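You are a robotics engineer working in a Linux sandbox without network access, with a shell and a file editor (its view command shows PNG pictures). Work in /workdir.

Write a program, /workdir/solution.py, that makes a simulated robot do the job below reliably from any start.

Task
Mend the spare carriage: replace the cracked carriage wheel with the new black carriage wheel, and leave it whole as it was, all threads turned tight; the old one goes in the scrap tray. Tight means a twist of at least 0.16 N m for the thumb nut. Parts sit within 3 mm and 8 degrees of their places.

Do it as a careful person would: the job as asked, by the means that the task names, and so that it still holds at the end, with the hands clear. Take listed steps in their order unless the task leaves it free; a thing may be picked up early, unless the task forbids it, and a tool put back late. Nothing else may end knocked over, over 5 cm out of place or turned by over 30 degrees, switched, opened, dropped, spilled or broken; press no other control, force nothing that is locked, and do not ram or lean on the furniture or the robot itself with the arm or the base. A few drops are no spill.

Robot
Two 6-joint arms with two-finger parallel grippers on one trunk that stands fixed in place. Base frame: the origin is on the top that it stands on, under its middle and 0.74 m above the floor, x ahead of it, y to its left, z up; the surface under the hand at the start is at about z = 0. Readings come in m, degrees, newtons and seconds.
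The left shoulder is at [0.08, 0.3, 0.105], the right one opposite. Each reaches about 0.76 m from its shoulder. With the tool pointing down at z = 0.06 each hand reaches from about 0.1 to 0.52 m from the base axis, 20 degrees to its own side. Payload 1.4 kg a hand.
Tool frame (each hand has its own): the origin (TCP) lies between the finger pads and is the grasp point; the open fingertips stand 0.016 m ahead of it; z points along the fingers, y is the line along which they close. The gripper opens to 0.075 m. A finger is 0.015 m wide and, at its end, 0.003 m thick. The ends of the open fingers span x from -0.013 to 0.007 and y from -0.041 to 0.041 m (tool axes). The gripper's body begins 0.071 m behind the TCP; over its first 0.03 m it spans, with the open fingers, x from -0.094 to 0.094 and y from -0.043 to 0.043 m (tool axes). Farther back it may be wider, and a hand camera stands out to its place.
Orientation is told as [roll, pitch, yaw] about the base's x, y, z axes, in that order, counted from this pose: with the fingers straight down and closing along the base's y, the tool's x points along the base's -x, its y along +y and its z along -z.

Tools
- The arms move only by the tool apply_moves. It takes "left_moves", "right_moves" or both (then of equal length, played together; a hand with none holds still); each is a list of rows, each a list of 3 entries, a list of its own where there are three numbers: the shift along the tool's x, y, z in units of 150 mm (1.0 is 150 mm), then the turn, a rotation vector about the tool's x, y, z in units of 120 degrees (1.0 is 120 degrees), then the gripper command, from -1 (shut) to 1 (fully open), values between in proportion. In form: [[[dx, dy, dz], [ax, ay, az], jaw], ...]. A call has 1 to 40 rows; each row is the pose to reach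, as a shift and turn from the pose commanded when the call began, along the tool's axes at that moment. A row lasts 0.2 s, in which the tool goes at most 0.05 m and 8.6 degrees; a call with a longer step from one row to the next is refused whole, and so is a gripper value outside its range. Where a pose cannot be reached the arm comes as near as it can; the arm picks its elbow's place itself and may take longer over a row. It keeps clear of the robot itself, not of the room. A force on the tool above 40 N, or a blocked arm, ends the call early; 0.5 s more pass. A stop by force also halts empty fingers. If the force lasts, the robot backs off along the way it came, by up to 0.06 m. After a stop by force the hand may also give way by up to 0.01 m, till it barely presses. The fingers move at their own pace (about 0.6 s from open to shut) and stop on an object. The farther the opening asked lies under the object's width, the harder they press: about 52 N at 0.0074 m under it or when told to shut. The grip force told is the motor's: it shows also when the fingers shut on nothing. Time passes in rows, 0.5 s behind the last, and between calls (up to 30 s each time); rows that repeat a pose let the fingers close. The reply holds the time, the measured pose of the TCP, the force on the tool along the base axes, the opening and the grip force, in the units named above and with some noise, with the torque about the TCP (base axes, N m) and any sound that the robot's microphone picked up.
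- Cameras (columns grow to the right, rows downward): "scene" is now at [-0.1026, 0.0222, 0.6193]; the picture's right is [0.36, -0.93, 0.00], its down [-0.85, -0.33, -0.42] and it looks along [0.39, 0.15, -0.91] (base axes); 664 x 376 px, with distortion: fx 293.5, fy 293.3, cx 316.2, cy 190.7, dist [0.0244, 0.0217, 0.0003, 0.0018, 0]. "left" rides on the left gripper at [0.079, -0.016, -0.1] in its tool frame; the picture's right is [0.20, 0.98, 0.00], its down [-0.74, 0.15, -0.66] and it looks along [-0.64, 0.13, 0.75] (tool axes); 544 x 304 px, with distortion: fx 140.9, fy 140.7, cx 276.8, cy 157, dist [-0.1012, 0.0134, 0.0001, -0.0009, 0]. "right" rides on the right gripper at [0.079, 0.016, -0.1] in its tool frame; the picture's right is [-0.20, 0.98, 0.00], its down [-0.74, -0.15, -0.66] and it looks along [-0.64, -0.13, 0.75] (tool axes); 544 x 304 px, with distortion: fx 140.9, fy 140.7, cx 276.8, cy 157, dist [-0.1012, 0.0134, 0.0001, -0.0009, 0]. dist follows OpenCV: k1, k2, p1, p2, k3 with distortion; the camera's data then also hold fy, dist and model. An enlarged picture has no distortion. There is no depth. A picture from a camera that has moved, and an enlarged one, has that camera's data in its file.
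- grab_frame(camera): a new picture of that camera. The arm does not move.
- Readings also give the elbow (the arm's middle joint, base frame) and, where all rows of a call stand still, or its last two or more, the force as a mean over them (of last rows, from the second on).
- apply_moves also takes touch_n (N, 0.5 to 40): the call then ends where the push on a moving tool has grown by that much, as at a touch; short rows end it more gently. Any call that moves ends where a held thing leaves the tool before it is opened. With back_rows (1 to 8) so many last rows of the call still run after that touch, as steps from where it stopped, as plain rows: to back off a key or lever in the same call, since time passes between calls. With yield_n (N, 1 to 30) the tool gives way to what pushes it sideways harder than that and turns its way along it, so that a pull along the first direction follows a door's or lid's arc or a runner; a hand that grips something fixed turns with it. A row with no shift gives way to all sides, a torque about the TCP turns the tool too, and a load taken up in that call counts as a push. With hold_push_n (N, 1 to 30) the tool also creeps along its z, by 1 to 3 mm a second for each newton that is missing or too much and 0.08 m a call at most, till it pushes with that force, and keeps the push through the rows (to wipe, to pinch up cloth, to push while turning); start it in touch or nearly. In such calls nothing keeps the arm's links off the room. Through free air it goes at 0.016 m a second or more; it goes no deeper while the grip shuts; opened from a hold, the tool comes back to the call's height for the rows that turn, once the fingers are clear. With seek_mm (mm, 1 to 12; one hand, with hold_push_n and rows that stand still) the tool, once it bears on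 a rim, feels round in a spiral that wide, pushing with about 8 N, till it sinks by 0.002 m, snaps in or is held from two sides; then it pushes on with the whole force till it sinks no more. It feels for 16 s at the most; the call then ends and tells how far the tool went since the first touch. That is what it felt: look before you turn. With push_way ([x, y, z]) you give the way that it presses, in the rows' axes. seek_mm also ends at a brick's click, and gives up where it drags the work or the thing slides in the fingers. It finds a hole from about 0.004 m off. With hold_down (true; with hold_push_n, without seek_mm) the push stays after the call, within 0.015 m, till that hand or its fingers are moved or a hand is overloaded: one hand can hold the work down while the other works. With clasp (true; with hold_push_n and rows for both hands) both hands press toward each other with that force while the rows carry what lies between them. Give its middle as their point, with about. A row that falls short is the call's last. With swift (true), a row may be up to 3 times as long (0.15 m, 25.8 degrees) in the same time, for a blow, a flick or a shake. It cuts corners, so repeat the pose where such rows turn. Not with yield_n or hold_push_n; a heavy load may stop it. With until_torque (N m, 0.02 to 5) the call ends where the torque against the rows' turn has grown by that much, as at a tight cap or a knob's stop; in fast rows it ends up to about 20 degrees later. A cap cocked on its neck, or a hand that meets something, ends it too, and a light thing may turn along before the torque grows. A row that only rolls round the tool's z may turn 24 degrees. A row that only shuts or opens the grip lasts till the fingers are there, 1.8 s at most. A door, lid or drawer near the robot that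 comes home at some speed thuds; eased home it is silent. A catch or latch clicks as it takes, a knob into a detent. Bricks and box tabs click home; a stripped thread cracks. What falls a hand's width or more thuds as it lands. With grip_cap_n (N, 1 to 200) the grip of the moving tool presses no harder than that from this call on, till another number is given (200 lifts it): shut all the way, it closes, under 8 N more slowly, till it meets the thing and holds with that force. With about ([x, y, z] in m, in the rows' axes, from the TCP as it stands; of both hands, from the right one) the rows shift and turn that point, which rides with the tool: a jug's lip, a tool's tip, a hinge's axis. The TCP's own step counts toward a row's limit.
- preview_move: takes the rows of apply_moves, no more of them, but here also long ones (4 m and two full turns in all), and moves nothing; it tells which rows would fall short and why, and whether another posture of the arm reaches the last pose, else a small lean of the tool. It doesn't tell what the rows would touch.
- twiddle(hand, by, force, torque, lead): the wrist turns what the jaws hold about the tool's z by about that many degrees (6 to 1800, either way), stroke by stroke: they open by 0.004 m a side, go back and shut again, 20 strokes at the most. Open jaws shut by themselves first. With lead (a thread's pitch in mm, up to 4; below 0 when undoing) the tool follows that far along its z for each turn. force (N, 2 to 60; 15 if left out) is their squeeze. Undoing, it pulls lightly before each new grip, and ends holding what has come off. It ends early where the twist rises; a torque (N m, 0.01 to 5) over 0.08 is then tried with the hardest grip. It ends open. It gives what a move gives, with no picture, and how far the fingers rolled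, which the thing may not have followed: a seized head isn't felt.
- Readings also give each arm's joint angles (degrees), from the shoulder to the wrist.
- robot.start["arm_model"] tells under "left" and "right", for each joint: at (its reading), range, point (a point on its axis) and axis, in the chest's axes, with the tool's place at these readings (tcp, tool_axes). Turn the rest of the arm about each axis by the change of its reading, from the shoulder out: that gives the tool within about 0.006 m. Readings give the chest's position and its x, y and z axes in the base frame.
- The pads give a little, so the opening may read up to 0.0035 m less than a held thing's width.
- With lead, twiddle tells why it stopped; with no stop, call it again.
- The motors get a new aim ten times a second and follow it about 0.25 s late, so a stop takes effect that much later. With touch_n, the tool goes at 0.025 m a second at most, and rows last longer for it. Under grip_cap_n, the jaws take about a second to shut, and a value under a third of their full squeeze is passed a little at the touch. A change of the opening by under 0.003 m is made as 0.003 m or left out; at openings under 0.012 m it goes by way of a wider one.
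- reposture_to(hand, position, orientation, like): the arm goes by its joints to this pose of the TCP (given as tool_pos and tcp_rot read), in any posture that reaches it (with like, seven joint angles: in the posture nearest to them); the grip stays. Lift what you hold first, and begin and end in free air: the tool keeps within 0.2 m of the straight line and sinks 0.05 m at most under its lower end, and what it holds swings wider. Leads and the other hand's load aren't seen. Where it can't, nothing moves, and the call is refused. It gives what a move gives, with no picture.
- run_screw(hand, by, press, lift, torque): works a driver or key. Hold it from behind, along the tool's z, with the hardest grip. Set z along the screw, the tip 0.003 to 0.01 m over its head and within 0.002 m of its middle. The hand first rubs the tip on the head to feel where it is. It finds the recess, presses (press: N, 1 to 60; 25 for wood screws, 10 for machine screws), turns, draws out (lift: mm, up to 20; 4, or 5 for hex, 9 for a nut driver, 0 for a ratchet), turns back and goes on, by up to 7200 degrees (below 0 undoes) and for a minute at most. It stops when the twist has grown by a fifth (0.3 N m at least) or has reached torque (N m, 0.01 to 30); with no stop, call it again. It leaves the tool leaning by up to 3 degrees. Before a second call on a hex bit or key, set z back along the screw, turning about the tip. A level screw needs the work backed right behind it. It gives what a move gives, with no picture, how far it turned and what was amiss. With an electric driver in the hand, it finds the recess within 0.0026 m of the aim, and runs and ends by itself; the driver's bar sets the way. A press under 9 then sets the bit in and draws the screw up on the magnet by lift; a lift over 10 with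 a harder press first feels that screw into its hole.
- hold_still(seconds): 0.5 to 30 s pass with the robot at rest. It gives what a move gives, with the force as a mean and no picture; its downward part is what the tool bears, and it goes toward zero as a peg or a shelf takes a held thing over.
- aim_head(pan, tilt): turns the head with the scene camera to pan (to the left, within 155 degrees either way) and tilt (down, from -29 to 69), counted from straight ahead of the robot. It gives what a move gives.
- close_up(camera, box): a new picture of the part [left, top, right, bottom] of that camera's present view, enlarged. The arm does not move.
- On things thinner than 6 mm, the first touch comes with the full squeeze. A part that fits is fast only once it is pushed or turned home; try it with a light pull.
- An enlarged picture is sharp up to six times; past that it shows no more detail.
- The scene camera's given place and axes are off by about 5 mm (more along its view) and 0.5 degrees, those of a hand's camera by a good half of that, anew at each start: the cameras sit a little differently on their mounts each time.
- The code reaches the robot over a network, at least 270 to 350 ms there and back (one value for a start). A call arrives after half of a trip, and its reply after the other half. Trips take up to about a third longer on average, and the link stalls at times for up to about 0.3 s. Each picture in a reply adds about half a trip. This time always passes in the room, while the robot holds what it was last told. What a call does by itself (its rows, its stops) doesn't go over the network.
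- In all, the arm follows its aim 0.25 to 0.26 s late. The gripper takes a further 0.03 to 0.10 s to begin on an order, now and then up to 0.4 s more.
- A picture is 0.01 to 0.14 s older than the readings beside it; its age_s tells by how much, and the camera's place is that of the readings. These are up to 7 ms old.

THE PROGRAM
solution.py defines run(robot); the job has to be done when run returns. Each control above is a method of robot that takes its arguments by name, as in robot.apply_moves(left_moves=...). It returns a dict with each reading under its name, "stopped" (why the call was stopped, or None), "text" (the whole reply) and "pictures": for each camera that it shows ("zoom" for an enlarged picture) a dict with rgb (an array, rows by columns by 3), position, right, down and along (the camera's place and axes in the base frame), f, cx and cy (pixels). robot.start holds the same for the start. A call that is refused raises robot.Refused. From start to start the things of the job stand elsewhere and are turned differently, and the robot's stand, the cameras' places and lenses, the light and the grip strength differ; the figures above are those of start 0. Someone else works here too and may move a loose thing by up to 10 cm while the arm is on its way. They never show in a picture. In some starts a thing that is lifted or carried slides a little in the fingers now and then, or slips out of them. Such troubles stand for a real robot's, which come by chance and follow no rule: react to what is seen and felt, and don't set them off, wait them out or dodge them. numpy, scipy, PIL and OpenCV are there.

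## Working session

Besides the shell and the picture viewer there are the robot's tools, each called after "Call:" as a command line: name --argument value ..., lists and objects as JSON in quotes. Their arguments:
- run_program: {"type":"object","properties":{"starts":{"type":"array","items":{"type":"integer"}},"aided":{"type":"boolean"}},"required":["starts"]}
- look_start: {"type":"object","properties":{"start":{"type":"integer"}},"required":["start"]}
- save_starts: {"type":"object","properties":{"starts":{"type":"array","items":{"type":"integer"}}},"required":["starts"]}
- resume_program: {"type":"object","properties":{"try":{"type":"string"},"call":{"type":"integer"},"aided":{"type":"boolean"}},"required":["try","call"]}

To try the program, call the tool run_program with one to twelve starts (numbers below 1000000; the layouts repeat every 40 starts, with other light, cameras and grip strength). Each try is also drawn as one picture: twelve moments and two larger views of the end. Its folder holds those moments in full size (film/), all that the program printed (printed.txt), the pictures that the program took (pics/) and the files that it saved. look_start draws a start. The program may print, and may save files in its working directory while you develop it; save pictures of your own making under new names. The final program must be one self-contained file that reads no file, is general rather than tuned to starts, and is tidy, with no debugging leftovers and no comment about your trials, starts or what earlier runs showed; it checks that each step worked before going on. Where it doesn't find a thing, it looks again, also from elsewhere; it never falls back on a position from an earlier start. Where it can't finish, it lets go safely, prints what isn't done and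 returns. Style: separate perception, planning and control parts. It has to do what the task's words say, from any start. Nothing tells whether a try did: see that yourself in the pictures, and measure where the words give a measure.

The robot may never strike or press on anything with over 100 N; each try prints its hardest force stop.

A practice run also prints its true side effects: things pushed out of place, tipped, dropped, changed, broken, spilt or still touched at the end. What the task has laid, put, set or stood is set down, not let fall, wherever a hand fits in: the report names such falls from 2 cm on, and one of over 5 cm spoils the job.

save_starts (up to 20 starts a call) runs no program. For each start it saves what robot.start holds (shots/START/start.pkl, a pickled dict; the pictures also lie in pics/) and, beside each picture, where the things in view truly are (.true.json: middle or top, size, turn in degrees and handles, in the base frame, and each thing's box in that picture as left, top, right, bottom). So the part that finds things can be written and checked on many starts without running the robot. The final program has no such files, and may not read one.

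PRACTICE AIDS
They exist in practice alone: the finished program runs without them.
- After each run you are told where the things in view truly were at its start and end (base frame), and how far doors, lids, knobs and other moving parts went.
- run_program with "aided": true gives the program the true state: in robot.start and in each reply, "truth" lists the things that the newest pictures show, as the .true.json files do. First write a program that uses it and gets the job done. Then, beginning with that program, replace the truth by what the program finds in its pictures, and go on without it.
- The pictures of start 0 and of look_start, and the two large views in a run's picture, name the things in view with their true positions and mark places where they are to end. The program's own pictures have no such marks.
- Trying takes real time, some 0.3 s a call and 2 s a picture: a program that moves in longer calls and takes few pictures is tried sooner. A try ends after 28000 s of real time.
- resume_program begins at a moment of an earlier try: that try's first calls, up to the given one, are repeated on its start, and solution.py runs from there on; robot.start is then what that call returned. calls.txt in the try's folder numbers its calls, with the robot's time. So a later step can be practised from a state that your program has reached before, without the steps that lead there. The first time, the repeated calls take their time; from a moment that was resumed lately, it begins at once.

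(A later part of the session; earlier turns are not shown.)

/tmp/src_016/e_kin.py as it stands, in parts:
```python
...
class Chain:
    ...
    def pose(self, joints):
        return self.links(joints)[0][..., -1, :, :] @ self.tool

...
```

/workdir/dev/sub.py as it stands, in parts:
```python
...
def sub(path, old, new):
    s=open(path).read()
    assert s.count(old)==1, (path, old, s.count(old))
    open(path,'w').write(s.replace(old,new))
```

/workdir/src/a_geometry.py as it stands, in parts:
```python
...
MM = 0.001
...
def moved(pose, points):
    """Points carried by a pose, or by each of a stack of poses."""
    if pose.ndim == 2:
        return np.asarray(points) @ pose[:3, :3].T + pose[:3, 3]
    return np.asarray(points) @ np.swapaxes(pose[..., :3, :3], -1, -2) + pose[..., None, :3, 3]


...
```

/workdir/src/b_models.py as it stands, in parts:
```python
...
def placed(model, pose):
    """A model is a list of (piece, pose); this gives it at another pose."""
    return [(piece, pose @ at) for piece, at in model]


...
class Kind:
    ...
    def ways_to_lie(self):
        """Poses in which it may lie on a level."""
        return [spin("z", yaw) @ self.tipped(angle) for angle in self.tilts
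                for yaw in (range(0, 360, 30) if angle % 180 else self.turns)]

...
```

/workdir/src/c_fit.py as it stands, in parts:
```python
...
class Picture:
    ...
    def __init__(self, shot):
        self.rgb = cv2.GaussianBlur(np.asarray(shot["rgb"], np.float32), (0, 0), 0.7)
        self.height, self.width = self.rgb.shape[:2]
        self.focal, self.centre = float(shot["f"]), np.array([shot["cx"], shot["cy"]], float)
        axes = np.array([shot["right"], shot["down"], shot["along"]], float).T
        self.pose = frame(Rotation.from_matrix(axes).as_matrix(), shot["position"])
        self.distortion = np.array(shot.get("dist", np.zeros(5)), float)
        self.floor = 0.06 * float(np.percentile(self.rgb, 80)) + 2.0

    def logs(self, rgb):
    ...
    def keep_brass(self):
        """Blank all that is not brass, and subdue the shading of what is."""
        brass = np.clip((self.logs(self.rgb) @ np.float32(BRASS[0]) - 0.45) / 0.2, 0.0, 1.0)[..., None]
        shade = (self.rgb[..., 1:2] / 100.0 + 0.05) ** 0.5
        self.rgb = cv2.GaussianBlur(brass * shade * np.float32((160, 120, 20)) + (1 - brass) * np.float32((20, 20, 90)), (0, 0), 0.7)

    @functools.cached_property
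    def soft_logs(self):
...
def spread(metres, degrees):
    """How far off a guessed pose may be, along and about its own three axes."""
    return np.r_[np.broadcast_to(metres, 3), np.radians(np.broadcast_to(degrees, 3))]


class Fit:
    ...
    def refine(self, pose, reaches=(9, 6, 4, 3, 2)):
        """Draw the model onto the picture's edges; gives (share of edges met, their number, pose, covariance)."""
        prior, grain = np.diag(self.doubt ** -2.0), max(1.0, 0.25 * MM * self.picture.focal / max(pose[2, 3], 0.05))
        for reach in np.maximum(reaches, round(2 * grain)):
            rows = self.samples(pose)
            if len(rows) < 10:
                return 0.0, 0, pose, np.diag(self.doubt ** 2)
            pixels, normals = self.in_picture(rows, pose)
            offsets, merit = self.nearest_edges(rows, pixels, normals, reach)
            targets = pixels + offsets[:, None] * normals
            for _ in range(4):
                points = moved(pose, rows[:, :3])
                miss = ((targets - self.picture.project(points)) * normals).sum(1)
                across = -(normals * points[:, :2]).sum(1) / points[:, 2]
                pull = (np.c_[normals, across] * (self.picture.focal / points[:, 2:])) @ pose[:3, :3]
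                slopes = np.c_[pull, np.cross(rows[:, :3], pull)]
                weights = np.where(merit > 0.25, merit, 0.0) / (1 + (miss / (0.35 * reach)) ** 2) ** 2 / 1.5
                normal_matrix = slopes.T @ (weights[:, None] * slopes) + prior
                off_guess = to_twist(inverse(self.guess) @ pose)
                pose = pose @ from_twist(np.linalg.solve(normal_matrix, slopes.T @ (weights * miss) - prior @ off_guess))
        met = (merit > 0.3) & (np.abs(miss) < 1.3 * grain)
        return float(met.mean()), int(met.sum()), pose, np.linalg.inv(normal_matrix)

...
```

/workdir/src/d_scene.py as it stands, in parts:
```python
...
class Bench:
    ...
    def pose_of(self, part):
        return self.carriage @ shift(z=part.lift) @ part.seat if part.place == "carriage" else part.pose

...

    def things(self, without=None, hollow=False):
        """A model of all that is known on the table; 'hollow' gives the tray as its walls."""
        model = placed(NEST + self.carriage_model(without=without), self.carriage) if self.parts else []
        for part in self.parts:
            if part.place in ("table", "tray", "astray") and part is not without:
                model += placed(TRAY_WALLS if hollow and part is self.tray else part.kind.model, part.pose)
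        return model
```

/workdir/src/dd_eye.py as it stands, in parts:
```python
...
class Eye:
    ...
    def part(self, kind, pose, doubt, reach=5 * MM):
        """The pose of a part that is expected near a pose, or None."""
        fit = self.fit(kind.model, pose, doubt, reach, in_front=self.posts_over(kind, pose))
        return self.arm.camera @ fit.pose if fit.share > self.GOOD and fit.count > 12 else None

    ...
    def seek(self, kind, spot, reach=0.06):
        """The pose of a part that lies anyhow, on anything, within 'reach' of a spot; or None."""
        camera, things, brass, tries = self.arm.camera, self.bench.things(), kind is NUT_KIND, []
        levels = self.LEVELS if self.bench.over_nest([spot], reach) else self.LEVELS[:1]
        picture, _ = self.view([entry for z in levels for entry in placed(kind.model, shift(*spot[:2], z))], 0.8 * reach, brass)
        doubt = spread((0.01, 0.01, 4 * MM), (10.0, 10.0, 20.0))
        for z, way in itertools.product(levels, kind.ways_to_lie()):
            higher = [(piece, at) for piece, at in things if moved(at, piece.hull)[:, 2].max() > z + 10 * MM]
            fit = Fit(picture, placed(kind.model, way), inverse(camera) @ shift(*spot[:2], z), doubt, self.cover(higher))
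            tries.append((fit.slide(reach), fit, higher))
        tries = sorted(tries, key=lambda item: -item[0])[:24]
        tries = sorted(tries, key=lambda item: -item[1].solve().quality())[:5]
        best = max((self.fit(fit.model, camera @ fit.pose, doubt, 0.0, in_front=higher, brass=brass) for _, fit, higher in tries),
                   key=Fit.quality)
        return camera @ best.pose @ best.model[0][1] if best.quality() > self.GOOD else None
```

```bash
cd /workdir && cat src/i_job.py; cat dev/trace.py; cat dev/t21.py dev/t22.py dev/t24.py
```

```text
# ======================================================================
# The job
# ======================================================================

class Job:
    """Takes the carriage apart, swaps the wheel and builds it up again."""

    ATTEMPTS = 6
    PANS, TILTS = (0, 30, -30), (58, 68, 44)

    def __init__(self, robot):
        self.robot, self.bench = robot, Bench()
        left, right = Arm(robot, "left"), Arm(robot, "right")
        self.workers = [Worker(self.bench, left, right), Worker(self.bench, right, left)]
        self.overviews, self.reserved = [], []

    # ---- looking round

    def overview(self, pan, tilt):
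        self.robot.aim_head(pan=pan, tilt=tilt)
        picture = Picture(self.robot.grab_frame(camera="scene")["pictures"]["scene"])
        body = [entry for worker in self.workers for entry in worker.arm.chain.body(worker.arm.joints)]
        self.overviews = self.overviews[-5:] + [Overview(picture, picture.pose, body)]
        return self.overviews[-1]

    def viewpoints(self):
        """Overviews with the arms raised, then with the head lower and higher, then with each arm swung aside."""
        for worker in self.workers:
            worker.rest()
        for tilt in self.TILTS:
            yield from (self.overview(pan, tilt) for pan in self.PANS)
        for worker in self.workers:
            side = np.sign(worker.arm.chain.foot[1])
            worker.travel(worker.arm.tool_at(worker.arm.chain.aloft(-70.0 * side)))
            yield self.overview(45 * side, self.TILTS[0])
            worker.rest()

    def spot_things(self, view, parts):
        """Look for the carriage and for lost parts in the newest overview; True once all are found."""
        bench = self.bench
        if bench.carriage is None:
            found = view.find(self.robot, CARRIAGE_KIND, [])
            if found is None:
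                return False
            bench.set_carriage(found[1], palest_post(found[0]))
        for part in parts:
            if part.place == "lost":
                found = view.find(self.robot, part.kind, bench.things(), None if part.pose is None else part.pose[:3, 3])
                if found is not None:
                    part.place, part.pose = "table", found[1]
        return all(part.place != "lost" for part in parts)

    def map_room(self):
        self.bench.room = Room(self.overviews, self.bench.things())

    def survey(self):
        """Find the carriage, the tray and the new wheel, and map the room round them."""
        bench = self.bench
        wanted = [bench.tray, bench.new_wheel]
        for pan in self.PANS:
            self.spot_things(self.overview(pan, self.TILTS[0]), wanted)
        self.map_room()
        for worker in self.workers:
            worker.arm.calibrate()
        for count, view in enumerate(self.viewpoints(), 1):
            if self.spot_things(view, wanted) and count >= len(self.PANS):
                break
        else:
            raise Trouble("the carriage, the scrap tray or the new wheel is not found")
        self.map_room()
        self.workers.sort(key=lambda worker: np.linalg.norm(bench.carriage[:2, 3] - worker.arm.chain.foot))

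    def reserve_room(self):
        """Keep the small parts off the best place for the bulky top plate."""
        transfer = self.plan_transfer(self.bench.top_plate, "table", self.workers[0], self.workers[0])
        self.reserved = [] if transfer is None else placed(TOP_PLATE, transfer.end)

    def search(self, part):
        if part.place == "lost" and not any(self.spot_things(view, [part]) for view in self.viewpoints()):
            raise Trouble(f"the {part.kind.name} is not found")

    # ---- steps; each can be taken up again from wherever it broke off

    def engage(self, worker):
        for other in self.workers:
            if other is not worker:
                other.rest()
        worker.arm.calibrate()
        return worker

    def plan_transfer(self, part, place, worker, taker):
        bench, planner = self.bench, worker.planner(part)
        if place == "carriage":
            ends = planner.ways_to_hold(bench.carriage @ part.seat)
            costs = np.zeros(len(ends))
        elif place == "tray":
            ends, costs = planner.places_in_tray()
        else:
            ends, costs = planner.places_on_table(taker.arm, bench.shunned + (self.reserved if part.kind.round else []))
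        if not ends:
            return None
        if worker.part is part:
            return planner.delivery(inverse(worker.hold), ends, costs, place == "carriage")
        return planner.transfer(planner.ways_to_hold(bench.pose_of(part)), ends, costs, place == "carriage")

    def bring(self, part, place, taker=None):
        """Move a part to its seat on the carriage, into the tray, or to a free place on the table."""
        self.search(part)
        if place == "tray":
            self.search(self.bench.tray)
        taker, plans = taker or self.workers[0], []
        for worker in [worker for worker in self.workers if worker.part is part] or self.workers:
            transfer = self.plan_transfer(part, place, worker, taker)
            if transfer is not None:
                plans.append((transfer.cost + 3.0 * len(plans), worker, transfer))
                if transfer.cost < 3.0:
                    break
        if not plans:
            raise Trouble(f"no arm can bring the {part.kind.name} to the {place}")
        _, worker, transfer = min(plans, key=lambda plan: plan[0])
        if worker.part is not part:
            self.engage(worker).take(part, transfer)
        if place == "carriage":
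            worker.fit_on(transfer.end)
        else:
            worker.set_down(transfer.end, place)

    def turner(self, nut):
        """A worker that can turn a nut, and its strokes."""
        for worker in self.workers:
            strokes = worker.planner(nut).strokes()
            if strokes is not None:
                return self.engage(worker), strokes
        raise Trouble("no arm can turn the thumb nut")

    def remove(self, part):
        if part.kind is NUT_KIND and part.place == "carriage":
            worker, strokes = self.turner(part)
            worker.unscrew(part, strokes)
        self.search(part)
        if part.place != "table":
            self.bring(part, "table")

    def scrap(self, part):
        self.bring(part, "tray")

    def install(self, part):
        if part.place != "carriage":
            self.bring(part, "carriage")
        if part.kind is NUT_KIND:
            worker, strokes = self.turner(part)
            worker.screw_down(part, strokes)

    def steps(self):
        bench = self.bench
        stack = [bench.spacer, bench.top_plate]
        return ([(self.remove, part) for part in bench.nuts + stack[::-1]] + [(self.scrap, bench.cracked_wheel)]
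                + [(self.install, part) for part in [bench.new_wheel] + stack + bench.nuts])

    def recover(self):
        """After trouble: note what has left the fingers, and get the hands clear."""
        for worker in self.workers:
            worker.recover()

    def run(self):
        self.survey()
        self.reserve_room()
        for step, part in self.steps():
            for attempt in range(self.ATTEMPTS):
                try:
                    step(part)
                    break
                except (Trouble, self.robot.Refused) as trouble:
                    self.note(trouble)
                    self.recover()
            else:
                raise Trouble(f"could not {step.__name__} the {part.kind.name}")
        for worker in self.workers:
            worker.rest()

    def note(self, trouble):
        print("Trying again:", trouble)


def run(robot):
    job = Job(robot)
    try:
        job.run()
    except Trouble as trouble:
        print("Not done:", trouble)


import pickle, time, traceback
np.set_printoptions(precision=1,suppress=True,linewidth=220)
_LOG=open('log.txt','w'); _S={'calls':0,'t':0.0,'pic':0,'depth':0,'truth':None,'F':{}}
def log(*a):
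    print('%4d %6.1f'%(_S['calls'],_S['t']),'  '*_S['depth'],*[round(float(x),3) if isinstance(x,(float,np.floating)) else x for x in a],file=_LOG,flush=True)
class _Spy:
    def __init__(s,r): s.r=r; s.start=r.start; s.Refused=r.Refused
    def __getattr__(s,name):
        def call(**k):
            _S['calls']+=1
            r=getattr(s.r,name)(**k); _S['t']=r.get('time_s',_S['t'])
            if r.get('truth'): _S['truth']=r['truth']
            for side in ('left','right'):
                if side+'_ft_force' in r: _S['F'][side]=r[side+'_ft_force']
            t=r.get('text',''); 
            if r.get('stopped'): log('!! STOP',name,r['stopped'])
            for l in t.split('\n'):
                if any(w in l.lower() for w in ('sound','heard','thud','crack','click','short')) and 'truth' not in l: log('!! TEXT',l[:200])
            return r
        return call
def _name(x):
    if isinstance(x,Part): return '%s(%s %.1f)'%(x.kind.name,x.place,x.lift*1e3)
    if isinstance(x,Kind): return x.name
    if isinstance(x,Strokes): return 'S%d/%.0f..%.0f'%(x.lean,x.low,x.high)
    if isinstance(x,Transfer): return 'T(cost %.1f lean %d end %s)'%(x.cost,round(np.degrees(np.arccos(-x.grip[2,2]))),_name(x.end))
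    if isinstance(x,np.ndarray) and x.shape==(4,4): return '[%.1f %.1f %.1f h%.0f t%.1f]'%(*(x[:3,3]*1e3),heading(x),min(tilt(x),180-tilt(x)))
    if isinstance(x,(float,np.floating)): return '%.4g'%x
    if isinstance(x,(int,str,bool)) or x is None: return str(x)
    return ''
def _wrap(cls,name,after=None,enter=True):
    f=getattr(cls,name)
    def g(self,*a,**k):
        if enter: log('>',name,self.arm.side if hasattr(self,'arm') else '',*[n for n in map(_name,a) if n])
        _S['depth']+=enter
        try: r=f(self,*a,**k)
        finally: _S['depth']-=enter
        if after: after(self,r,*a,**k)
        return r
    g.__name__=name; setattr(cls,name,g)
def _save(fit,tag):
    im=np.clip(fit.picture.rgb[:,:,::-1],0,255).astype(np.uint8).copy()
    cs,_=cv2.findContours(fit.covered,cv2.RETR_LIST,cv2.CHAIN_APPROX_SIMPLE); cv2.drawContours(im,cs,-1,(255,0,255),1)
    rows=fit.samples(fit.pose)
    if len(rows):
        px,n=fit.in_picture(rows,fit.pose); off,m=fit.nearest_edges(rows,px,n,2)
        for p,o,k in zip(px,off,m): cv2.circle(im,(int(p[0]*16),int(p[1]*16)),16,(0,255,0) if k>.3 and abs(o)<1.3 else (0,0,255),-1,cv2.LINE_AA,4)
    cv2.putText(im,'%d %s %.2f %d'%(_S['calls'],tag,fit.share,fit.count),(3,im.shape[0]-5),0,0.5,(0,255,255),1)
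    cv2.imwrite('f%04d_%s.jpg'%(_S['calls'],tag),im)
_KINDS=(TRAY_KIND,TOP_PLATE_KIND,NUT_KIND,SPACER_KIND,NEW_WHEEL_KIND,CRACKED_WHEEL_KIND); _FITS=[]
def _fit(self,fit,model,pose,*a,**k):
    tag=next((k.name.replace(' ','') for k in _KINDS if k.model is model),'carriage')
    d=to_twist(inverse(fit.guess)@fit.pose); sd=np.sqrt(np.diag(fit.covariance))
    log('fit',tag,'%.2f'%fit.share,fit.count,'d',d[:3]*1e3,np.degrees(d[3:]),'sd',sd[:3]*1e3,np.degrees(sd[3:]))
    if fit.share<0.75 or tag not in('carriage','thumbnut'): _save(fit,tag)
def _exam(self,r,robot,kind,spot,known):
    log('examine',kind.name,spot*1e3,'%.2f'%r[0].share,r[0].count,_name(r[1])); _save(r[0],'scene')
def _state(tag):
    def f(self,r,*a,**k):
        arm=self if isinstance(self,Arm) else self.arm
        log(tag,_name(r),'tool',_name(arm.tool),'F',_S['F'].get(arm.side),'T',arm.twist,'o %.1f'%(arm.opening*1e3))
    return f
def _settle(self,r,tool,*a,**k):
    e=pose_error(self.tool,tool); log('settled',e[:3]*1e3,np.degrees(e[3:]),'sag',self.sag)
def _hold(self,r): log('hold',_name(inverse(self.hold)),'part',_name(inverse(self.bench.carriage)@self.arm.tool@self.hold),'o %.1f'%(self.arm.opening*1e3),'F',_S['F'].get(self.arm.side))
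def _room(self,r):
    R=self.bench.room; im=np.dstack([np.clip(R.elbow_room*2500,0,255),np.clip(R.distances[...,10]*1500,0,255),(R.distances[...,10]<0)*255]).astype(np.uint8)
    cv2.imwrite('room%04d.png'%_S['calls'],cv2.resize(im[::-1,::-1],None,fx=4,fy=4,interpolation=0))
def _survey(self,r):
    b=self.bench; log('carriage',_name(b.carriage),'cracked',b.cracked_wheel.seat[:2,3]*1e3,'tray',_name(b.tray.pose),'wheel',_name(b.new_wheel.pose))
    pickle.dump((self.robot.start,b.carriage,b.tray.pose,b.new_wheel.pose,[(v.picture,v.body) for v in self.overviews]) if False else
                dict(carriage=b.carriage,tray=b.tray.pose,wheel=b.new_wheel.pose,dist=b.room.distances.astype(np.float16),elbow=b.room.elbow_room.astype(np.float16)),open('survey.pkl','wb'))
for n in ('take','set_down','fit_on','unscrew','screw_down','close_in','rest','recover','travel','rise'): _wrap(Worker,n)
_wrap(Worker,'tighten',_state('tightened')); _wrap(Worker,'turn',_state('turned'),False); _wrap(Worker,'swing_back',_state('swung'),False); _wrap(Worker,'pull_free',_state('pulled'),False); _wrap(Eye,'height_over_carriage',lambda s,r,p: log('height %.1f read %.1f'%(r*1e3,s.arm.read[2,3]*1e3)),False); _wrap(Worker,'release',_state('released'),False)
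_wrap(Worker,'check_hold',_hold,False); _wrap(Arm,'settle',_settle,False); _wrap(Arm,'press',_state('pressed'),False)
_wrap(Arm,'calibrate',lambda s,r: s.calibrated or log('NOT CALIBRATED',s.side),False)
_wrap(Eye,'fit',_fit,False); _wrap(Eye,'lift_of',lambda s,r,n: log('lift',r*1e3,'believed',n.lift*1e3),False); _wrap(Overview,'examine',_exam,False)
for n in ('remove','scrap','install'): _wrap(Job,n)
_wrap(Job,'survey',_survey); _wrap(Job,'map_room',_room,False); _wrap(Job,'note',lambda s,r,t: log('!! TROUBLE',str(t)),False)
_send=Arm.send; _D=open('sends.txt','w')
def _send2(self,commands,opening=None,**k):
    before=self.joints; r=_send(self,commands,opening,**k)
    if len(commands) and r:
        import sys
        print(_S['calls'],self.side,sys._getframe(2).f_code.co_name,int(self.jaw==-1),len(commands),*np.r_[before,commands[max(0,len(commands)-3)],commands[-1],self.play,self.sag,self.joints].round(3),file=_D,flush=True)
    return r
Arm.send=_send2
_run=run
def run(robot):
    t=time.process_time()
    try: _run(_Spy(robot))
    except Exception:
        log(traceback.format_exc()); raise
    log('END cpu',time.process_time()-t)
"""offline seek on saved hand pictures of a toppled nut"""
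from t20 import *
import copy
class FakeArm:
    def __init__(s,p):
        s.src=load(p); s.wide=copy.copy(s.src); s.wide.focal=141.; s.camera=s.src.pose; s.opening=0.047; s.n=0
        st=pickle.load(open('../shots/22/start.pkl','rb')); s.mount=inverse(read_pose(st,'right'))@Picture(st['pictures']['right']).pose
    def close_up(s,points,margin=10):
        s.n+=1; px=s.src.project(points); m=margin*s.src.focal/141; lo,hi=px.min(0)-m,px.max(0)+m
        size=np.array([544,304.]); half=max(((hi-lo)/size).max()*544,90*s.src.focal/141)*size/544/2; mid=(lo+hi)/2
        z=272/half[0]; M=np.array([[z,0,272-z*mid[0]],[0,z,152-z*mid[1]]])
        p=copy.copy(s.src); p.rgb=cv2.warpAffine(s.src.rgb,M,(544,304),flags=cv2.INTER_CUBIC,borderMode=cv2.BORDER_REPLICATE).clip(0,255); p.focal=s.src.focal*z; p.centre=s.src.centre*z+M[:,2]
        p.height,p.width=304,544; return p
ims=[]
for n in sys.argv[1:]:
    arm=FakeArm(f'../runs/015_start62/pics/{n}_zoom.png'); b=Bench(); b.set_carriage(upright([.359,-.069,0],0),0); b.nuts[0].place='lost'
    f=Fit(arm.src,b.carriage_model(),inverse(arm.camera)@b.carriage,spread(.02,6)).solve(60,(-8,-4,0,4,8))
    arm.camera=b.carriage@inverse(f.pose); eye=Eye(b,arm); t=time.time()
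    sc=eye.scan
    def scan(*a):
        r=sc(*a); print('   %.2f'%r[0], None if r[1] is None else (moved(r[1],[0,0,.007])*1e3,r[1][:3,2])); return r
    eye.scan=scan
    pose=eye.seek(NUT_KIND,np.array([.319,-.069,0]))
    print(n,'%.2f'%f.share,arm.n,'%.1fs'%(time.time()-t),None if pose is None else (moved(pose,[0,0,.007])*1e3,tilt(pose)))
    if pose is not None:
        p,_=eye.view(placed(NUT,pose),.004); ff=Fit(p,NUT,inverse(arm.camera)@pose,spread(.01,5)); ims.append(draw(ff))
mont(ims,3)
import sys; names=sys.argv[1:]; sys.argv=sys.argv[:1]
src=open('t21.py').read().split('ims=[]')[0]; exec(src)
ims=[]
for n in names:
    arm=FakeArm(f'../runs/015_start62/pics/{n}_zoom.png'); b=Bench(); b.set_carriage(upright([.359,-.069,0],0),0); b.nuts[0].place='lost'
    f=Fit(arm.src,b.carriage_model(),inverse(arm.camera)@b.carriage,spread(.02,6)).solve(60,(-8,-4,0,4,8))
    arm.camera=b.carriage@inverse(f.pose); eye=Eye(b,arm); t=time.time()
    fits=[]; ft=eye.fit
    def fit(*a,**k):
        f=ft(*a,**k); fits.append(f); P=arm.camera@f.pose@f.model[0][1]; print('   %.2f'%f.quality(),moved(P,[0,0,.007])*1e3,P[:3,2]); return f
    eye.fit=fit
    pose=eye.seek(NUT_KIND,np.array([.319,-.069,0])); print(n,pose is not None,time.time()-t)
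    ims.append(draw(max(fits,key=Fit.quality)))
mont(ims,3)
import sys; sys.argv=sys.argv[:1]
src=open('t21.py').read().split('ims=[]')[0]; exec(src)
ims=[]
n='141'
arm=FakeArm(f'../runs/015_start62/pics/{n}_zoom.png'); b=Bench(); b.set_carriage(upright([.359,-.069,0],0),0); b.nuts[0].place='lost'
f=Fit(arm.src,b.carriage_model(),inverse(arm.camera)@b.carriage,spread(.02,6)).solve(60,(-8,-4,0,4,8)); ims.append(draw(f))
arm.camera=b.carriage@inverse(f.pose); eye=Eye(b,arm)
pic,_=eye.view(placed(NUT,shift(.333,-.069,.05)),.048)
doubt = spread((0.01, 0.01, 4 * MM), (10.0, 10.0, 20.0))
for yaw in (-60,-30):
    f=Fit(pic,placed(NUT,spin('z',yaw)@NUT_KIND.tipped(90)),inverse(arm.camera)@shift(.333,-.066,.052),doubt,eye.cover([])); ims.append(draw(f)); print(f.slide(.002)); s=f.slide(.01); f.solve(); print(s,f.quality()); ims.append(draw(f))
mont(ims,3)
```

```bash
cd /workdir/dev && sed -i 's/p.height,p.width=304,544; return p/p.height,p.width=304,544; p.__dict__.pop("soft_logs",None); return p/' t21.py && cat t20.py | head -12 && python3 t22.py 096 101 103 105 112 141
```

```text
"""drum outline orientation check + any-orientation nut fits on saved pictures"""
from lib import *
from PIL import Image
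def load(p):
    j=json.load(open(p[:-4]+'.json')); j['rgb']=np.array(Image.open(p).convert('RGB')); return Picture(j)
if __name__=='__main__':
    for eye in [(0.1,0,0.1),(0.1,0,0.006),(0.1,0,-0.1),(0,0,0.1),(0,0,-0.1)]:
        r=SPACER[0][0].edges(np.array(eye)); e=np.array(eye); c=np.array([0,0,.006])
        # inside on the left as seen from the eye
        left=np.cross(unit(e-r[:,:3]),r[:,3:6]); print(eye,len(r),(((c-r[:,:3])*left).sum(1)>0).mean())
    print(open('../runs/015_start62/pics/097_zoom.json').read()[:400])
   0.40 [333.17 -75.12  57.52] [ 0.8  -0.27  0.53]
   0.30 [327.14 -62.48  75.51] [ 0.68 -0.28  0.67]
   0.20 [342.52 -99.8   35.6 ] [ 0.13  0.78 -0.62]
   0.22 [ 377.5  -113.58   78.35] [-0.76 -0.28 -0.59]
   0.32 [339.29 -83.15  47.85] [ 0.74 -0.31  0.6 ]
096 False 5.411120414733887
   0.42 [330.61 -72.48  62.74] [ 0.79 -0.26  0.56]
   0.50 [330.82 -72.33  62.24] [ 0.79 -0.26  0.56]
   0.29 [ 377.71 -113.49   78.26] [-0.59  0.26 -0.77]
   0.27 [ 378.76 -119.98   74.25] [ 0.96 -0.2   0.19]
   0.18 [ 378.59 -118.39   77.17] [-0.82 -0.58  0.04]
101 False 5.429387092590332
   0.51 [331.19 -72.07  61.37] [ 0.8  -0.25  0.54]
   0.55 [330.77 -72.26  61.99] [ 0.8  -0.25  0.54]
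   0.22 [379.9  -28.69  75.48] [0.65 0.69 0.31]
   0.23 [373.86 -24.78  77.14] [ 0.53 -0.21  0.82]
   0.27 [ 380.38 -116.87   76.45] [ 0.33 -0.45 -0.83]
103 False 5.460260629653931
   0.56 [330.89 -72.49  63.77] [ 0.73 -0.34  0.6 ]
   0.23 [381.8  -27.12  77.62] [-0.65  0.38  0.66]
   0.27 [379.22 -27.79  80.15] [ 0.01  0.9  -0.43]
   0.31 [381.98 -23.98  69.43] [ 0.1  -0.01  1.  ]
   0.29 [382.31 -25.48  76.96] [-0.74 -0.65 -0.17]
105 False 5.064171075820923
   0.58 [338.72 -63.88  56.24] [ 0.68 -0.73  0.04]
   0.48 [336.2  -65.41  60.07] [ 0.67 -0.74  0.06]
   0.48 [330.46 -69.54  68.73] [-0.71  0.69  0.13]
   0.42 [329.46 -69.5   72.37] [-0.73  0.67  0.13]
   0.42 [329.68 -69.39  73.08] [-0.74  0.66  0.1 ]
112 False 5.208693981170654
   0.47 [335.71 -66.43  61.49] [ 0.65 -0.75  0.06]
   0.50 [330.41 -69.96  68.84] [-0.71  0.69  0.13]
   0.48 [330.59 -69.8   68.56] [-0.72  0.69  0.13]
   0.45 [336.84 -65.81  59.95] [ 0.66 -0.75  0.06]
   0.26 [377.63 -29.52  75.67] [0.13 0.47 0.87]
141 False 4.743588209152222
```

View /tmp/m.png

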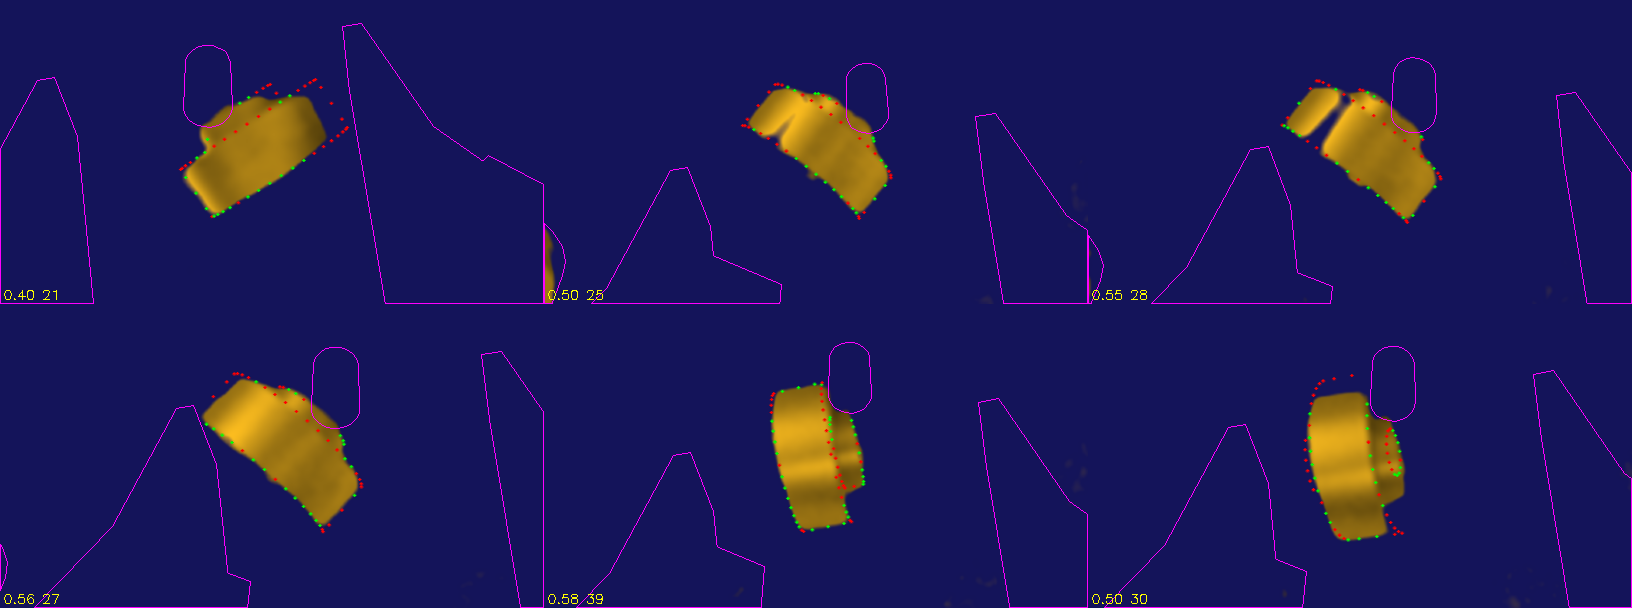

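```bash
cd /workdir && ls runs; grep -l "left the" runs/*/log.txt runs/*/calls.txt 2>/dev/null; grep -h "STOP.*left\|TEXT" runs/01[2-6]*/log.txt | cut -c1-200 | sort -k3 | awk '{ $1="";$2=""; print}' | sort | uniq -c | sort -rn | head -20
```

```text
003_start1
004_start1
005_start0
005_start18
005_start27
005_start9
006_start0
006_start1
006_start3
007_start1
007_start3
008_start0
009_start0
010_start0
011_start10
011_start14
011_start2
011_start21
011_start4
011_start6
011_start7
011_start8
012_start3
013_start3
014_start40
014_start42
014_start44
014_start47
015_start62
015_start70
015_start84
015_start87
016_start102
016_start110
016_start124
016_start43
runs/016_start124/log.txt
      8   !! TEXT right hand out of reach, approached as far as the arm can: row 12 (row 12: joint 6 at its end (1 is at the shoulder); short by 0.007 m and 7.0 degrees)
      6   !! TEXT right hand out of reach, approached as far as the arm can: row 12 (row 12: joint 6 at its end (1 is at the shoulder); short by 0.012 m and 12.0 degrees)
      5   !! TEXT right hand out of reach, approached as far as the arm can: row 35 (row 35: joint 6 at its end (1 is at the shoulder); short by 0.003 m and 4.0 degrees)
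      5   !! TEXT right hand out of reach, approached as far as the arm can: row 15 (row 15: joint 6 at its end (1 is at the shoulder); short by 0.01 m and 18.0 degrees)
      5   !! TEXT right hand out of reach, approached as far as the arm can: row 12 (row 12: joint 6 at its end (1 is at the shoulder); short by 0.007 m and 6.0 degrees)
      4   !! TEXT right hand out of reach, approached as far as the arm can: row 35 (row 35: joint 6 at its end (1 is at the shoulder); short by 0.004 m and 8.0 degrees)
      3   !! TEXT right hand out of reach, approached as far as the arm can: row 12 (row 12: joint 6 at its end (1 is at the shoulder); short by 0.011 m and 11.0 degrees)
      3   !! STOP apply_moves stopped in row 25 (left hand): the torque grew by the amount asked; the commanded pose is now the measured one
      2   !! TEXT right hand out of reach, approached as far as the arm can: row 15 (row 15: joint 6 at its end (1 is at the shoulder); short by 0.01 m and 21.0 degrees)
      2   !! TEXT right hand out of reach, approached as far as the arm can: row 15 (row 15: joint 6 at its end (1 is at the shoulder); short by 0.01 m and 20.0 degrees)
      2   !! TEXT right hand out of reach, approached as far as the arm can: row 15 (row 15: joint 6 at its end (1 is at the shoulder); short by 0.009 m and 18.0 degrees)
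      2   !! TEXT right hand out of reach, approached as far as the arm can: row 12 (row 12: joint 6 at its end (1 is at the shoulder); short by 0.011 m and 12.0 degrees)
      2   !! TEXT right hand out of reach, approached as far as the arm can: row 12 (row 12: joint 6 at its end (1 is at the shoulder); short by 0.01 m and 11.0 degrees)
      2   !! TEXT left hand out of reach, approached as far as the arm can: row 13 (row 13: joint 6 at its end (1 is at the shoulder); short by 0.025 m and 23.0 degrees)
      2   !! STOP apply_moves stopped in row 4 (left hand): the force on the tool passed its limit at 40 N (the readings are from after the stop); the commanded pose is now the measured one
      1   !! TEXT right hand out of reach, approached as far as the arm can: row 35 (row 35: joint 6 at its end (1 is at the shoulder); short by 0.005 m and 8.0 degrees)
      1   !! TEXT right hand out of reach, approached as far as the arm can: row 35 (row 35: joint 6 at its end (1 is at the shoulder); short by 0.004 m and 6.0 degrees)
      1   !! TEXT right hand out of reach, approached as far as the arm can: row 16 (row 16: joint 6 at its end (1 is at the shoulder); short by 0.007 m and 12.0 degrees)
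      1   !! TEXT right hand out of reach, approached as far as the arm can: row 14 (row 14: joint 6 at its end (1 is at the shoulder); short by 0.002 m and 3.0 degrees)
      1   !! TEXT right hand out of reach, approached as far as the arm can: row 13 (row 13: joint 6 at its end (1 is at the shoulder); short by 0.021 m and 16.0 degrees)
```

```bash
cd /workdir && for d in runs/01[2-6]*; do echo "$d $(tail -1 $d/log.txt | cut -c1-60) | $(grep TROUBLE $d/log.txt | awk '{ $1="";$2="";$3="";$4=""; print}' | sort | uniq -c | tr -s ' ' | tr '\n' ';' | cut -c1-260)"; done
```

```text
runs/012_start3  411 1226.0  END cpu 17.709 |  6 the spacer is not held properly; 2 the thumb nut is still on its thread;
runs/013_start3  671 1860.8  END cpu 23.155 |  6 the fingers do not get round the thumb nut;
runs/014_start40  563 1277.7  END cpu 22.902 |  4 stopped in row 15 (right hand): the force on the tool passed its limit at 40 N (the readings are from after the stop); the commanded pose is now the measured one; 1 stopped in row 36 (right hand): the force on the tool passed its limit at 40 N (the readings
runs/014_start42  491 1079.5  END cpu 19.184 |  1 stopped in row 15 (right hand): the force on the tool passed its limit at 40 N (the readings are from after the stop); the commanded pose is now the measured one; 5 the fingers lost the thumb nut;
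runs/014_start44   39   50.7  END cpu 4.538 | 
runs/014_start47  |  1 something is in the way of the cracked wheel; 1 the thumb nut is not seen on its post;
runs/015_start62  121  250.7  END cpu 8.439 |  5 the fingers did not close on the thumb nut; 1 the thumb nut is not seen on its post;
runs/015_start70   43   59.3  END cpu 3.523 | 
runs/015_start84  722 1062.7  END cpu 40.898 |  5 the cracked wheel is not found; 1 the cracked wheel is not where it was;
runs/015_start87  780 1666.0  END cpu 31.491 |  1 stopped in row 3 (left hand): the force on the tool passed its limit at 40 N (the readings are from after the stop); the commanded pose is now the measured one; 2 stopped in row 4 (left hand): the force on the tool passed its limit at 40 N (the readings are
runs/016_start102  642 1471.0  END cpu 26.173 | 
runs/016_start110  568 1294.7  END cpu 24.887 | 
runs/016_start124  360  738.2  END cpu 40.635 |  1 stopped in row 11 (left hand): the held thing left the tool; the commanded pose is now the measured one; 5 the top plate is not found;
runs/016_start43  595 1366.7  END cpu 25.518 |  1 the thumb nut is not where it was;
```

```bash
cd /workdir && cat > /tmp/e1.py <<'EOF'
from sub import sub
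sub('src/c_fit.py', """        self.floor = 0.06 * float(np.percentile(self.rgb, 80)) + 2.0
""", """        self.floor, self.grain = 0.06 * float(np.percentile(self.rgb, 80)) + 2.0, 1.0
""")
sub('src/c_fit.py', """np.float32((20, 20, 90)), (0, 0), 0.7)
""", """np.float32((20, 20, 90)), (0, 0), 0.7)
        self.grain = 2.0
""")
sub('src/c_fit.py', """        prior, grain = np.diag(self.doubt ** -2.0), max(1.0, 0.25 * MM * self.picture.focal / max(pose[2, 3], 0.05))
""", """        prior = np.diag(self.doubt ** -2.0)
        grain = self.picture.grain * max(1.0, 0.25 * MM * self.picture.focal / max(pose[2, 3], 0.05))
""")
sub('src/dd_eye.py', """        for z, way in itertools.product(levels, kind.ways_to_lie()):
            higher = [(piece, at) for piece, at in things if moved(at, piece.hull)[:, 2].max() > z + 10 * MM]
""", """        for z, way in itertools.product(levels, kind.ways_to_lie()):
            higher = alike + [(piece, at) for piece, at in things if moved(at, piece.hull)[:, 2].max() > z + 10 * MM]
""")
sub('src/dd_eye.py', """        doubt = spread((0.01, 0.01, 4 * MM), (10.0, 10.0, 20.0))
""", """        doubt, alike = spread((0.01, 0.01, 4 * MM), (10.0, 10.0, 20.0)), self.bench.things_like(kind)
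""")
sub('src/d_scene.py', """    def things(self, without=None, hollow=False):""", '''    def things_like(self, kind):
        """A model of the known parts that might be taken for one of this kind."""
        return [entry for part in self.parts if part.kind.width == kind.width and part.place not in ("lost", "hand")
                for entry in placed(part.kind.model, self.pose_of(part))]

    def things(self, without=None, hollow=False):''')
EOF
PYTHONPATH=/workdir/dev python3 /tmp/e1.py && cat dev/lib.py && cd dev && python3 t22.py 096 101 103 105 112 141
```

```text
import glob,pickle,json,sys,time
_src=''.join(open(f).read() for f in sorted(glob.glob('/workdir/src/*.py')))
exec(compile(_src,'all','exec'))
from mont import mont
np.set_printoptions(precision=2,suppress=True,linewidth=200)
def read_pose(r,side):
    return frame(Rotation.from_euler('xyz',r[side+'_tcp_rot'],degrees=True).as_matrix()@FINGERS_DOWN,r[side+'_tool_pos'])
def true_carriage(T):
    nuts=np.array([x['centre'] for x in T if x['name']=='thumb nut']); yaw=[x['yaw'] for x in T if x['name']=='top plate'][0]+90
    c=nuts.mean(0)[:2]-spin('z',yaw)[:2,:2]@POSTS.mean(0)
    return upright([*c,0],yaw)
def draw(fit,pose=None,scale=1,gain=1):
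    pose=fit.pose if pose is None else pose
    im=np.clip(fit.picture.rgb[:,:,::-1]*gain,0,255).astype(np.uint8).copy()
    im=cv2.resize(im,None,fx=scale,fy=scale,interpolation=cv2.INTER_CUBIC)
    cs,_=cv2.findContours(cv2.resize(fit.covered,None,fx=scale,fy=scale),cv2.RETR_LIST,cv2.CHAIN_APPROX_SIMPLE); cv2.drawContours(im,cs,-1,(255,0,255),1)
    rows=fit.samples(pose)
    if len(rows):
        px,n=fit.in_picture(rows,pose); off,m=fit.nearest_edges(rows,px,n,2)
        for p,o,k in zip(px,off,m):
            q=((p+0.5)*scale-0.5)*16
            cv2.circle(im,(int(q[0]),int(q[1])),16,(0,255,0) if k>.3 and abs(o)<1.3 else (0,0,255),-1,cv2.LINE_AA,4)
    cv2.putText(im,f'{fit.share:.2f} {fit.count}',(3,im.shape[0]-5),0,0.45,(0,255,255),1)
    return im
   0.51 [333.93 -76.73  55.15] [ 0.82 -0.26  0.51]
   0.57 [332.94 -79.34  55.63] [ 0.81 -0.26  0.52]
   0.31 [ 348.12 -111.8    19.8 ] [ 0.58  0.68 -0.45]
   0.22 [ 356.92 -112.15   20.48] [-0.47  0.38 -0.79]
   0.30 [ 343.63 -110.84   15.86] [-0.47 -0.81  0.35]
096 False 5.6857521533966064
   0.68 [330.24 -72.58  63.28] [ 0.79 -0.25  0.56]
   0.68 [330.66 -72.35  62.47] [ 0.79 -0.26  0.56]
   0.43 [330.89 -72.11  62.13] [ 0.67 -0.41  0.63]
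   0.37 [330.64 -71.31  59.67] [-0.96  0.17 -0.22]
   0.35 [329.81 -71.13  61.63] [-0.91  0.37 -0.2 ]
101 True 6.3553993701934814
   0.63 [331.14 -72.14  61.47] [ 0.8  -0.25  0.55]
   0.63 [330.88 -72.24  61.86] [ 0.8  -0.25  0.55]
   0.54 [331.55 -71.97  61.09] [ 0.74 -0.33  0.59]
   0.33 [325.15 -81.14  74.48] [0.85 0.47 0.25]
   0.33 [339.07 -72.91  61.31] [-0.86 -0.08  0.51]
103 True 6.343358755111694
   0.71 [330.84 -72.32  63.71] [ 0.73 -0.33  0.59]
   0.73 [331.13 -72.21  63.34] [ 0.73 -0.33  0.6 ]
   0.58 [336.48 -72.16  61.57] [-0.75  0.33 -0.57]
   0.37 [327.06 -80.98  79.7 ] [-0.94 -0.33 -0.03]
   0.32 [336.42 -72.27  60.39] [-0.69 -0.06  0.72]
105 True 6.310337781906128
   0.75 [340.28 -62.87  53.69] [ 0.69 -0.72  0.01]
   0.75 [340.49 -62.73  53.35] [ 0.69 -0.73  0.01]
   0.54 [330.08 -69.76  69.33] [-0.7   0.7   0.14]
   0.53 [330.12 -69.67  69.28] [-0.71  0.69  0.14]
   0.52 [330.5  -68.82  72.22] [-0.75  0.65  0.1 ]
112 True 6.254169702529907
   0.76 [339.1  -64.39  56.84] [ 0.67 -0.74  0.04]
   0.72 [340.48 -63.59  54.83] [ 0.69 -0.73  0.02]
   0.58 [330.3  -69.87  68.94] [-0.71  0.69  0.14]
   0.54 [330.5  -69.72  68.69] [-0.72  0.68  0.13]
   0.48 [332.32 -67.8   70.04] [ 0.6  -0.8   0.04]
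141 True 6.28942608833313
```

```bash
cd /workdir/dev && sed 's/^ims=\[\]$/ims=[]; Picture.keep_brass=lambda s: None/' t22.py > t26.py && python3 t26.py 096 101 103 105 112 141
```

```text
   0.48 [328.06 -71.88  67.  ] [ 0.8  -0.27  0.54]
   0.59 [327.44 -71.22  69.2 ] [ 0.77 -0.23  0.59]
   0.70 [329.41 -74.42  62.67] [ 0.81 -0.3   0.5 ]
   0.52 [329.34 -72.83  64.78] [ 0.79 -0.26  0.55]
   0.37 [360.02 -91.15  66.03] [-0.75 -0.08 -0.65]
096 True 6.675370454788208
   0.78 [327.73 -73.93  67.6 ] [ 0.79 -0.26  0.55]
   0.68 [326.51 -74.91  70.31] [ 0.78 -0.25  0.57]
   0.68 [325.81 -75.31  71.76] [ 0.77 -0.25  0.58]
   0.56 [328.59 -72.86  63.36] [-1.   -0.01 -0.06]
   0.57 [330.43 -72.27  63.37] [ 0.67 -0.43  0.61]
101 True 6.45257043838501
   0.71 [328.19 -73.4   66.64] [ 0.79 -0.25  0.55]
   0.65 [328.42 -73.28  66.23] [ 0.8  -0.26  0.55]
   0.46 [333.65 -73.18  64.91] [-0.8   0.26 -0.54]
   0.61 [324.65 -74.78  74.06] [ 0.74 -0.28  0.61]
   0.61 [325.44 -75.43  71.49] [ 0.77 -0.26  0.58]
103 True 6.762401580810547
   0.73 [328.79 -72.94  66.77] [ 0.74 -0.35  0.58]
   0.66 [328.12 -73.44  67.29] [ 0.74 -0.34  0.57]
   0.51 [334.89 -73.1   64.06] [-0.72  0.38 -0.59]
   0.58 [326.22 -75.43  71.13] [ 0.7  -0.35  0.63]
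   0.51 [315.89 -74.69  74.4 ] [ 0.92 -0.37  0.12]
105 True 6.937635660171509
   0.67 [329.65 -69.65  72.16] [-0.75  0.66  0.12]
   0.75 [328.65 -70.03  73.61] [-0.74  0.66  0.13]
   0.76 [333.64 -66.59  64.24] [ 0.65 -0.76  0.02]
   0.74 [326.96 -70.67  76.81] [-0.76  0.64  0.14]
   0.78 [332.79 -66.93  65.67] [ 0.65 -0.76  0.02]
112 True 7.044872045516968
   0.80 [331.95 -67.38  67.  ] [ 0.67 -0.74 -0.  ]
   0.81 [332.15 -67.34  66.66] [ 0.67 -0.75 -0.  ]
   0.73 [330.54 -69.75  69.12] [-0.71  0.69  0.15]
   0.75 [328.22 -71.13  71.82] [-0.7   0.7   0.16]
   0.64 [326.22 -70.76  78.24] [-0.77  0.63  0.12]
141 True 7.0931384563446045
```

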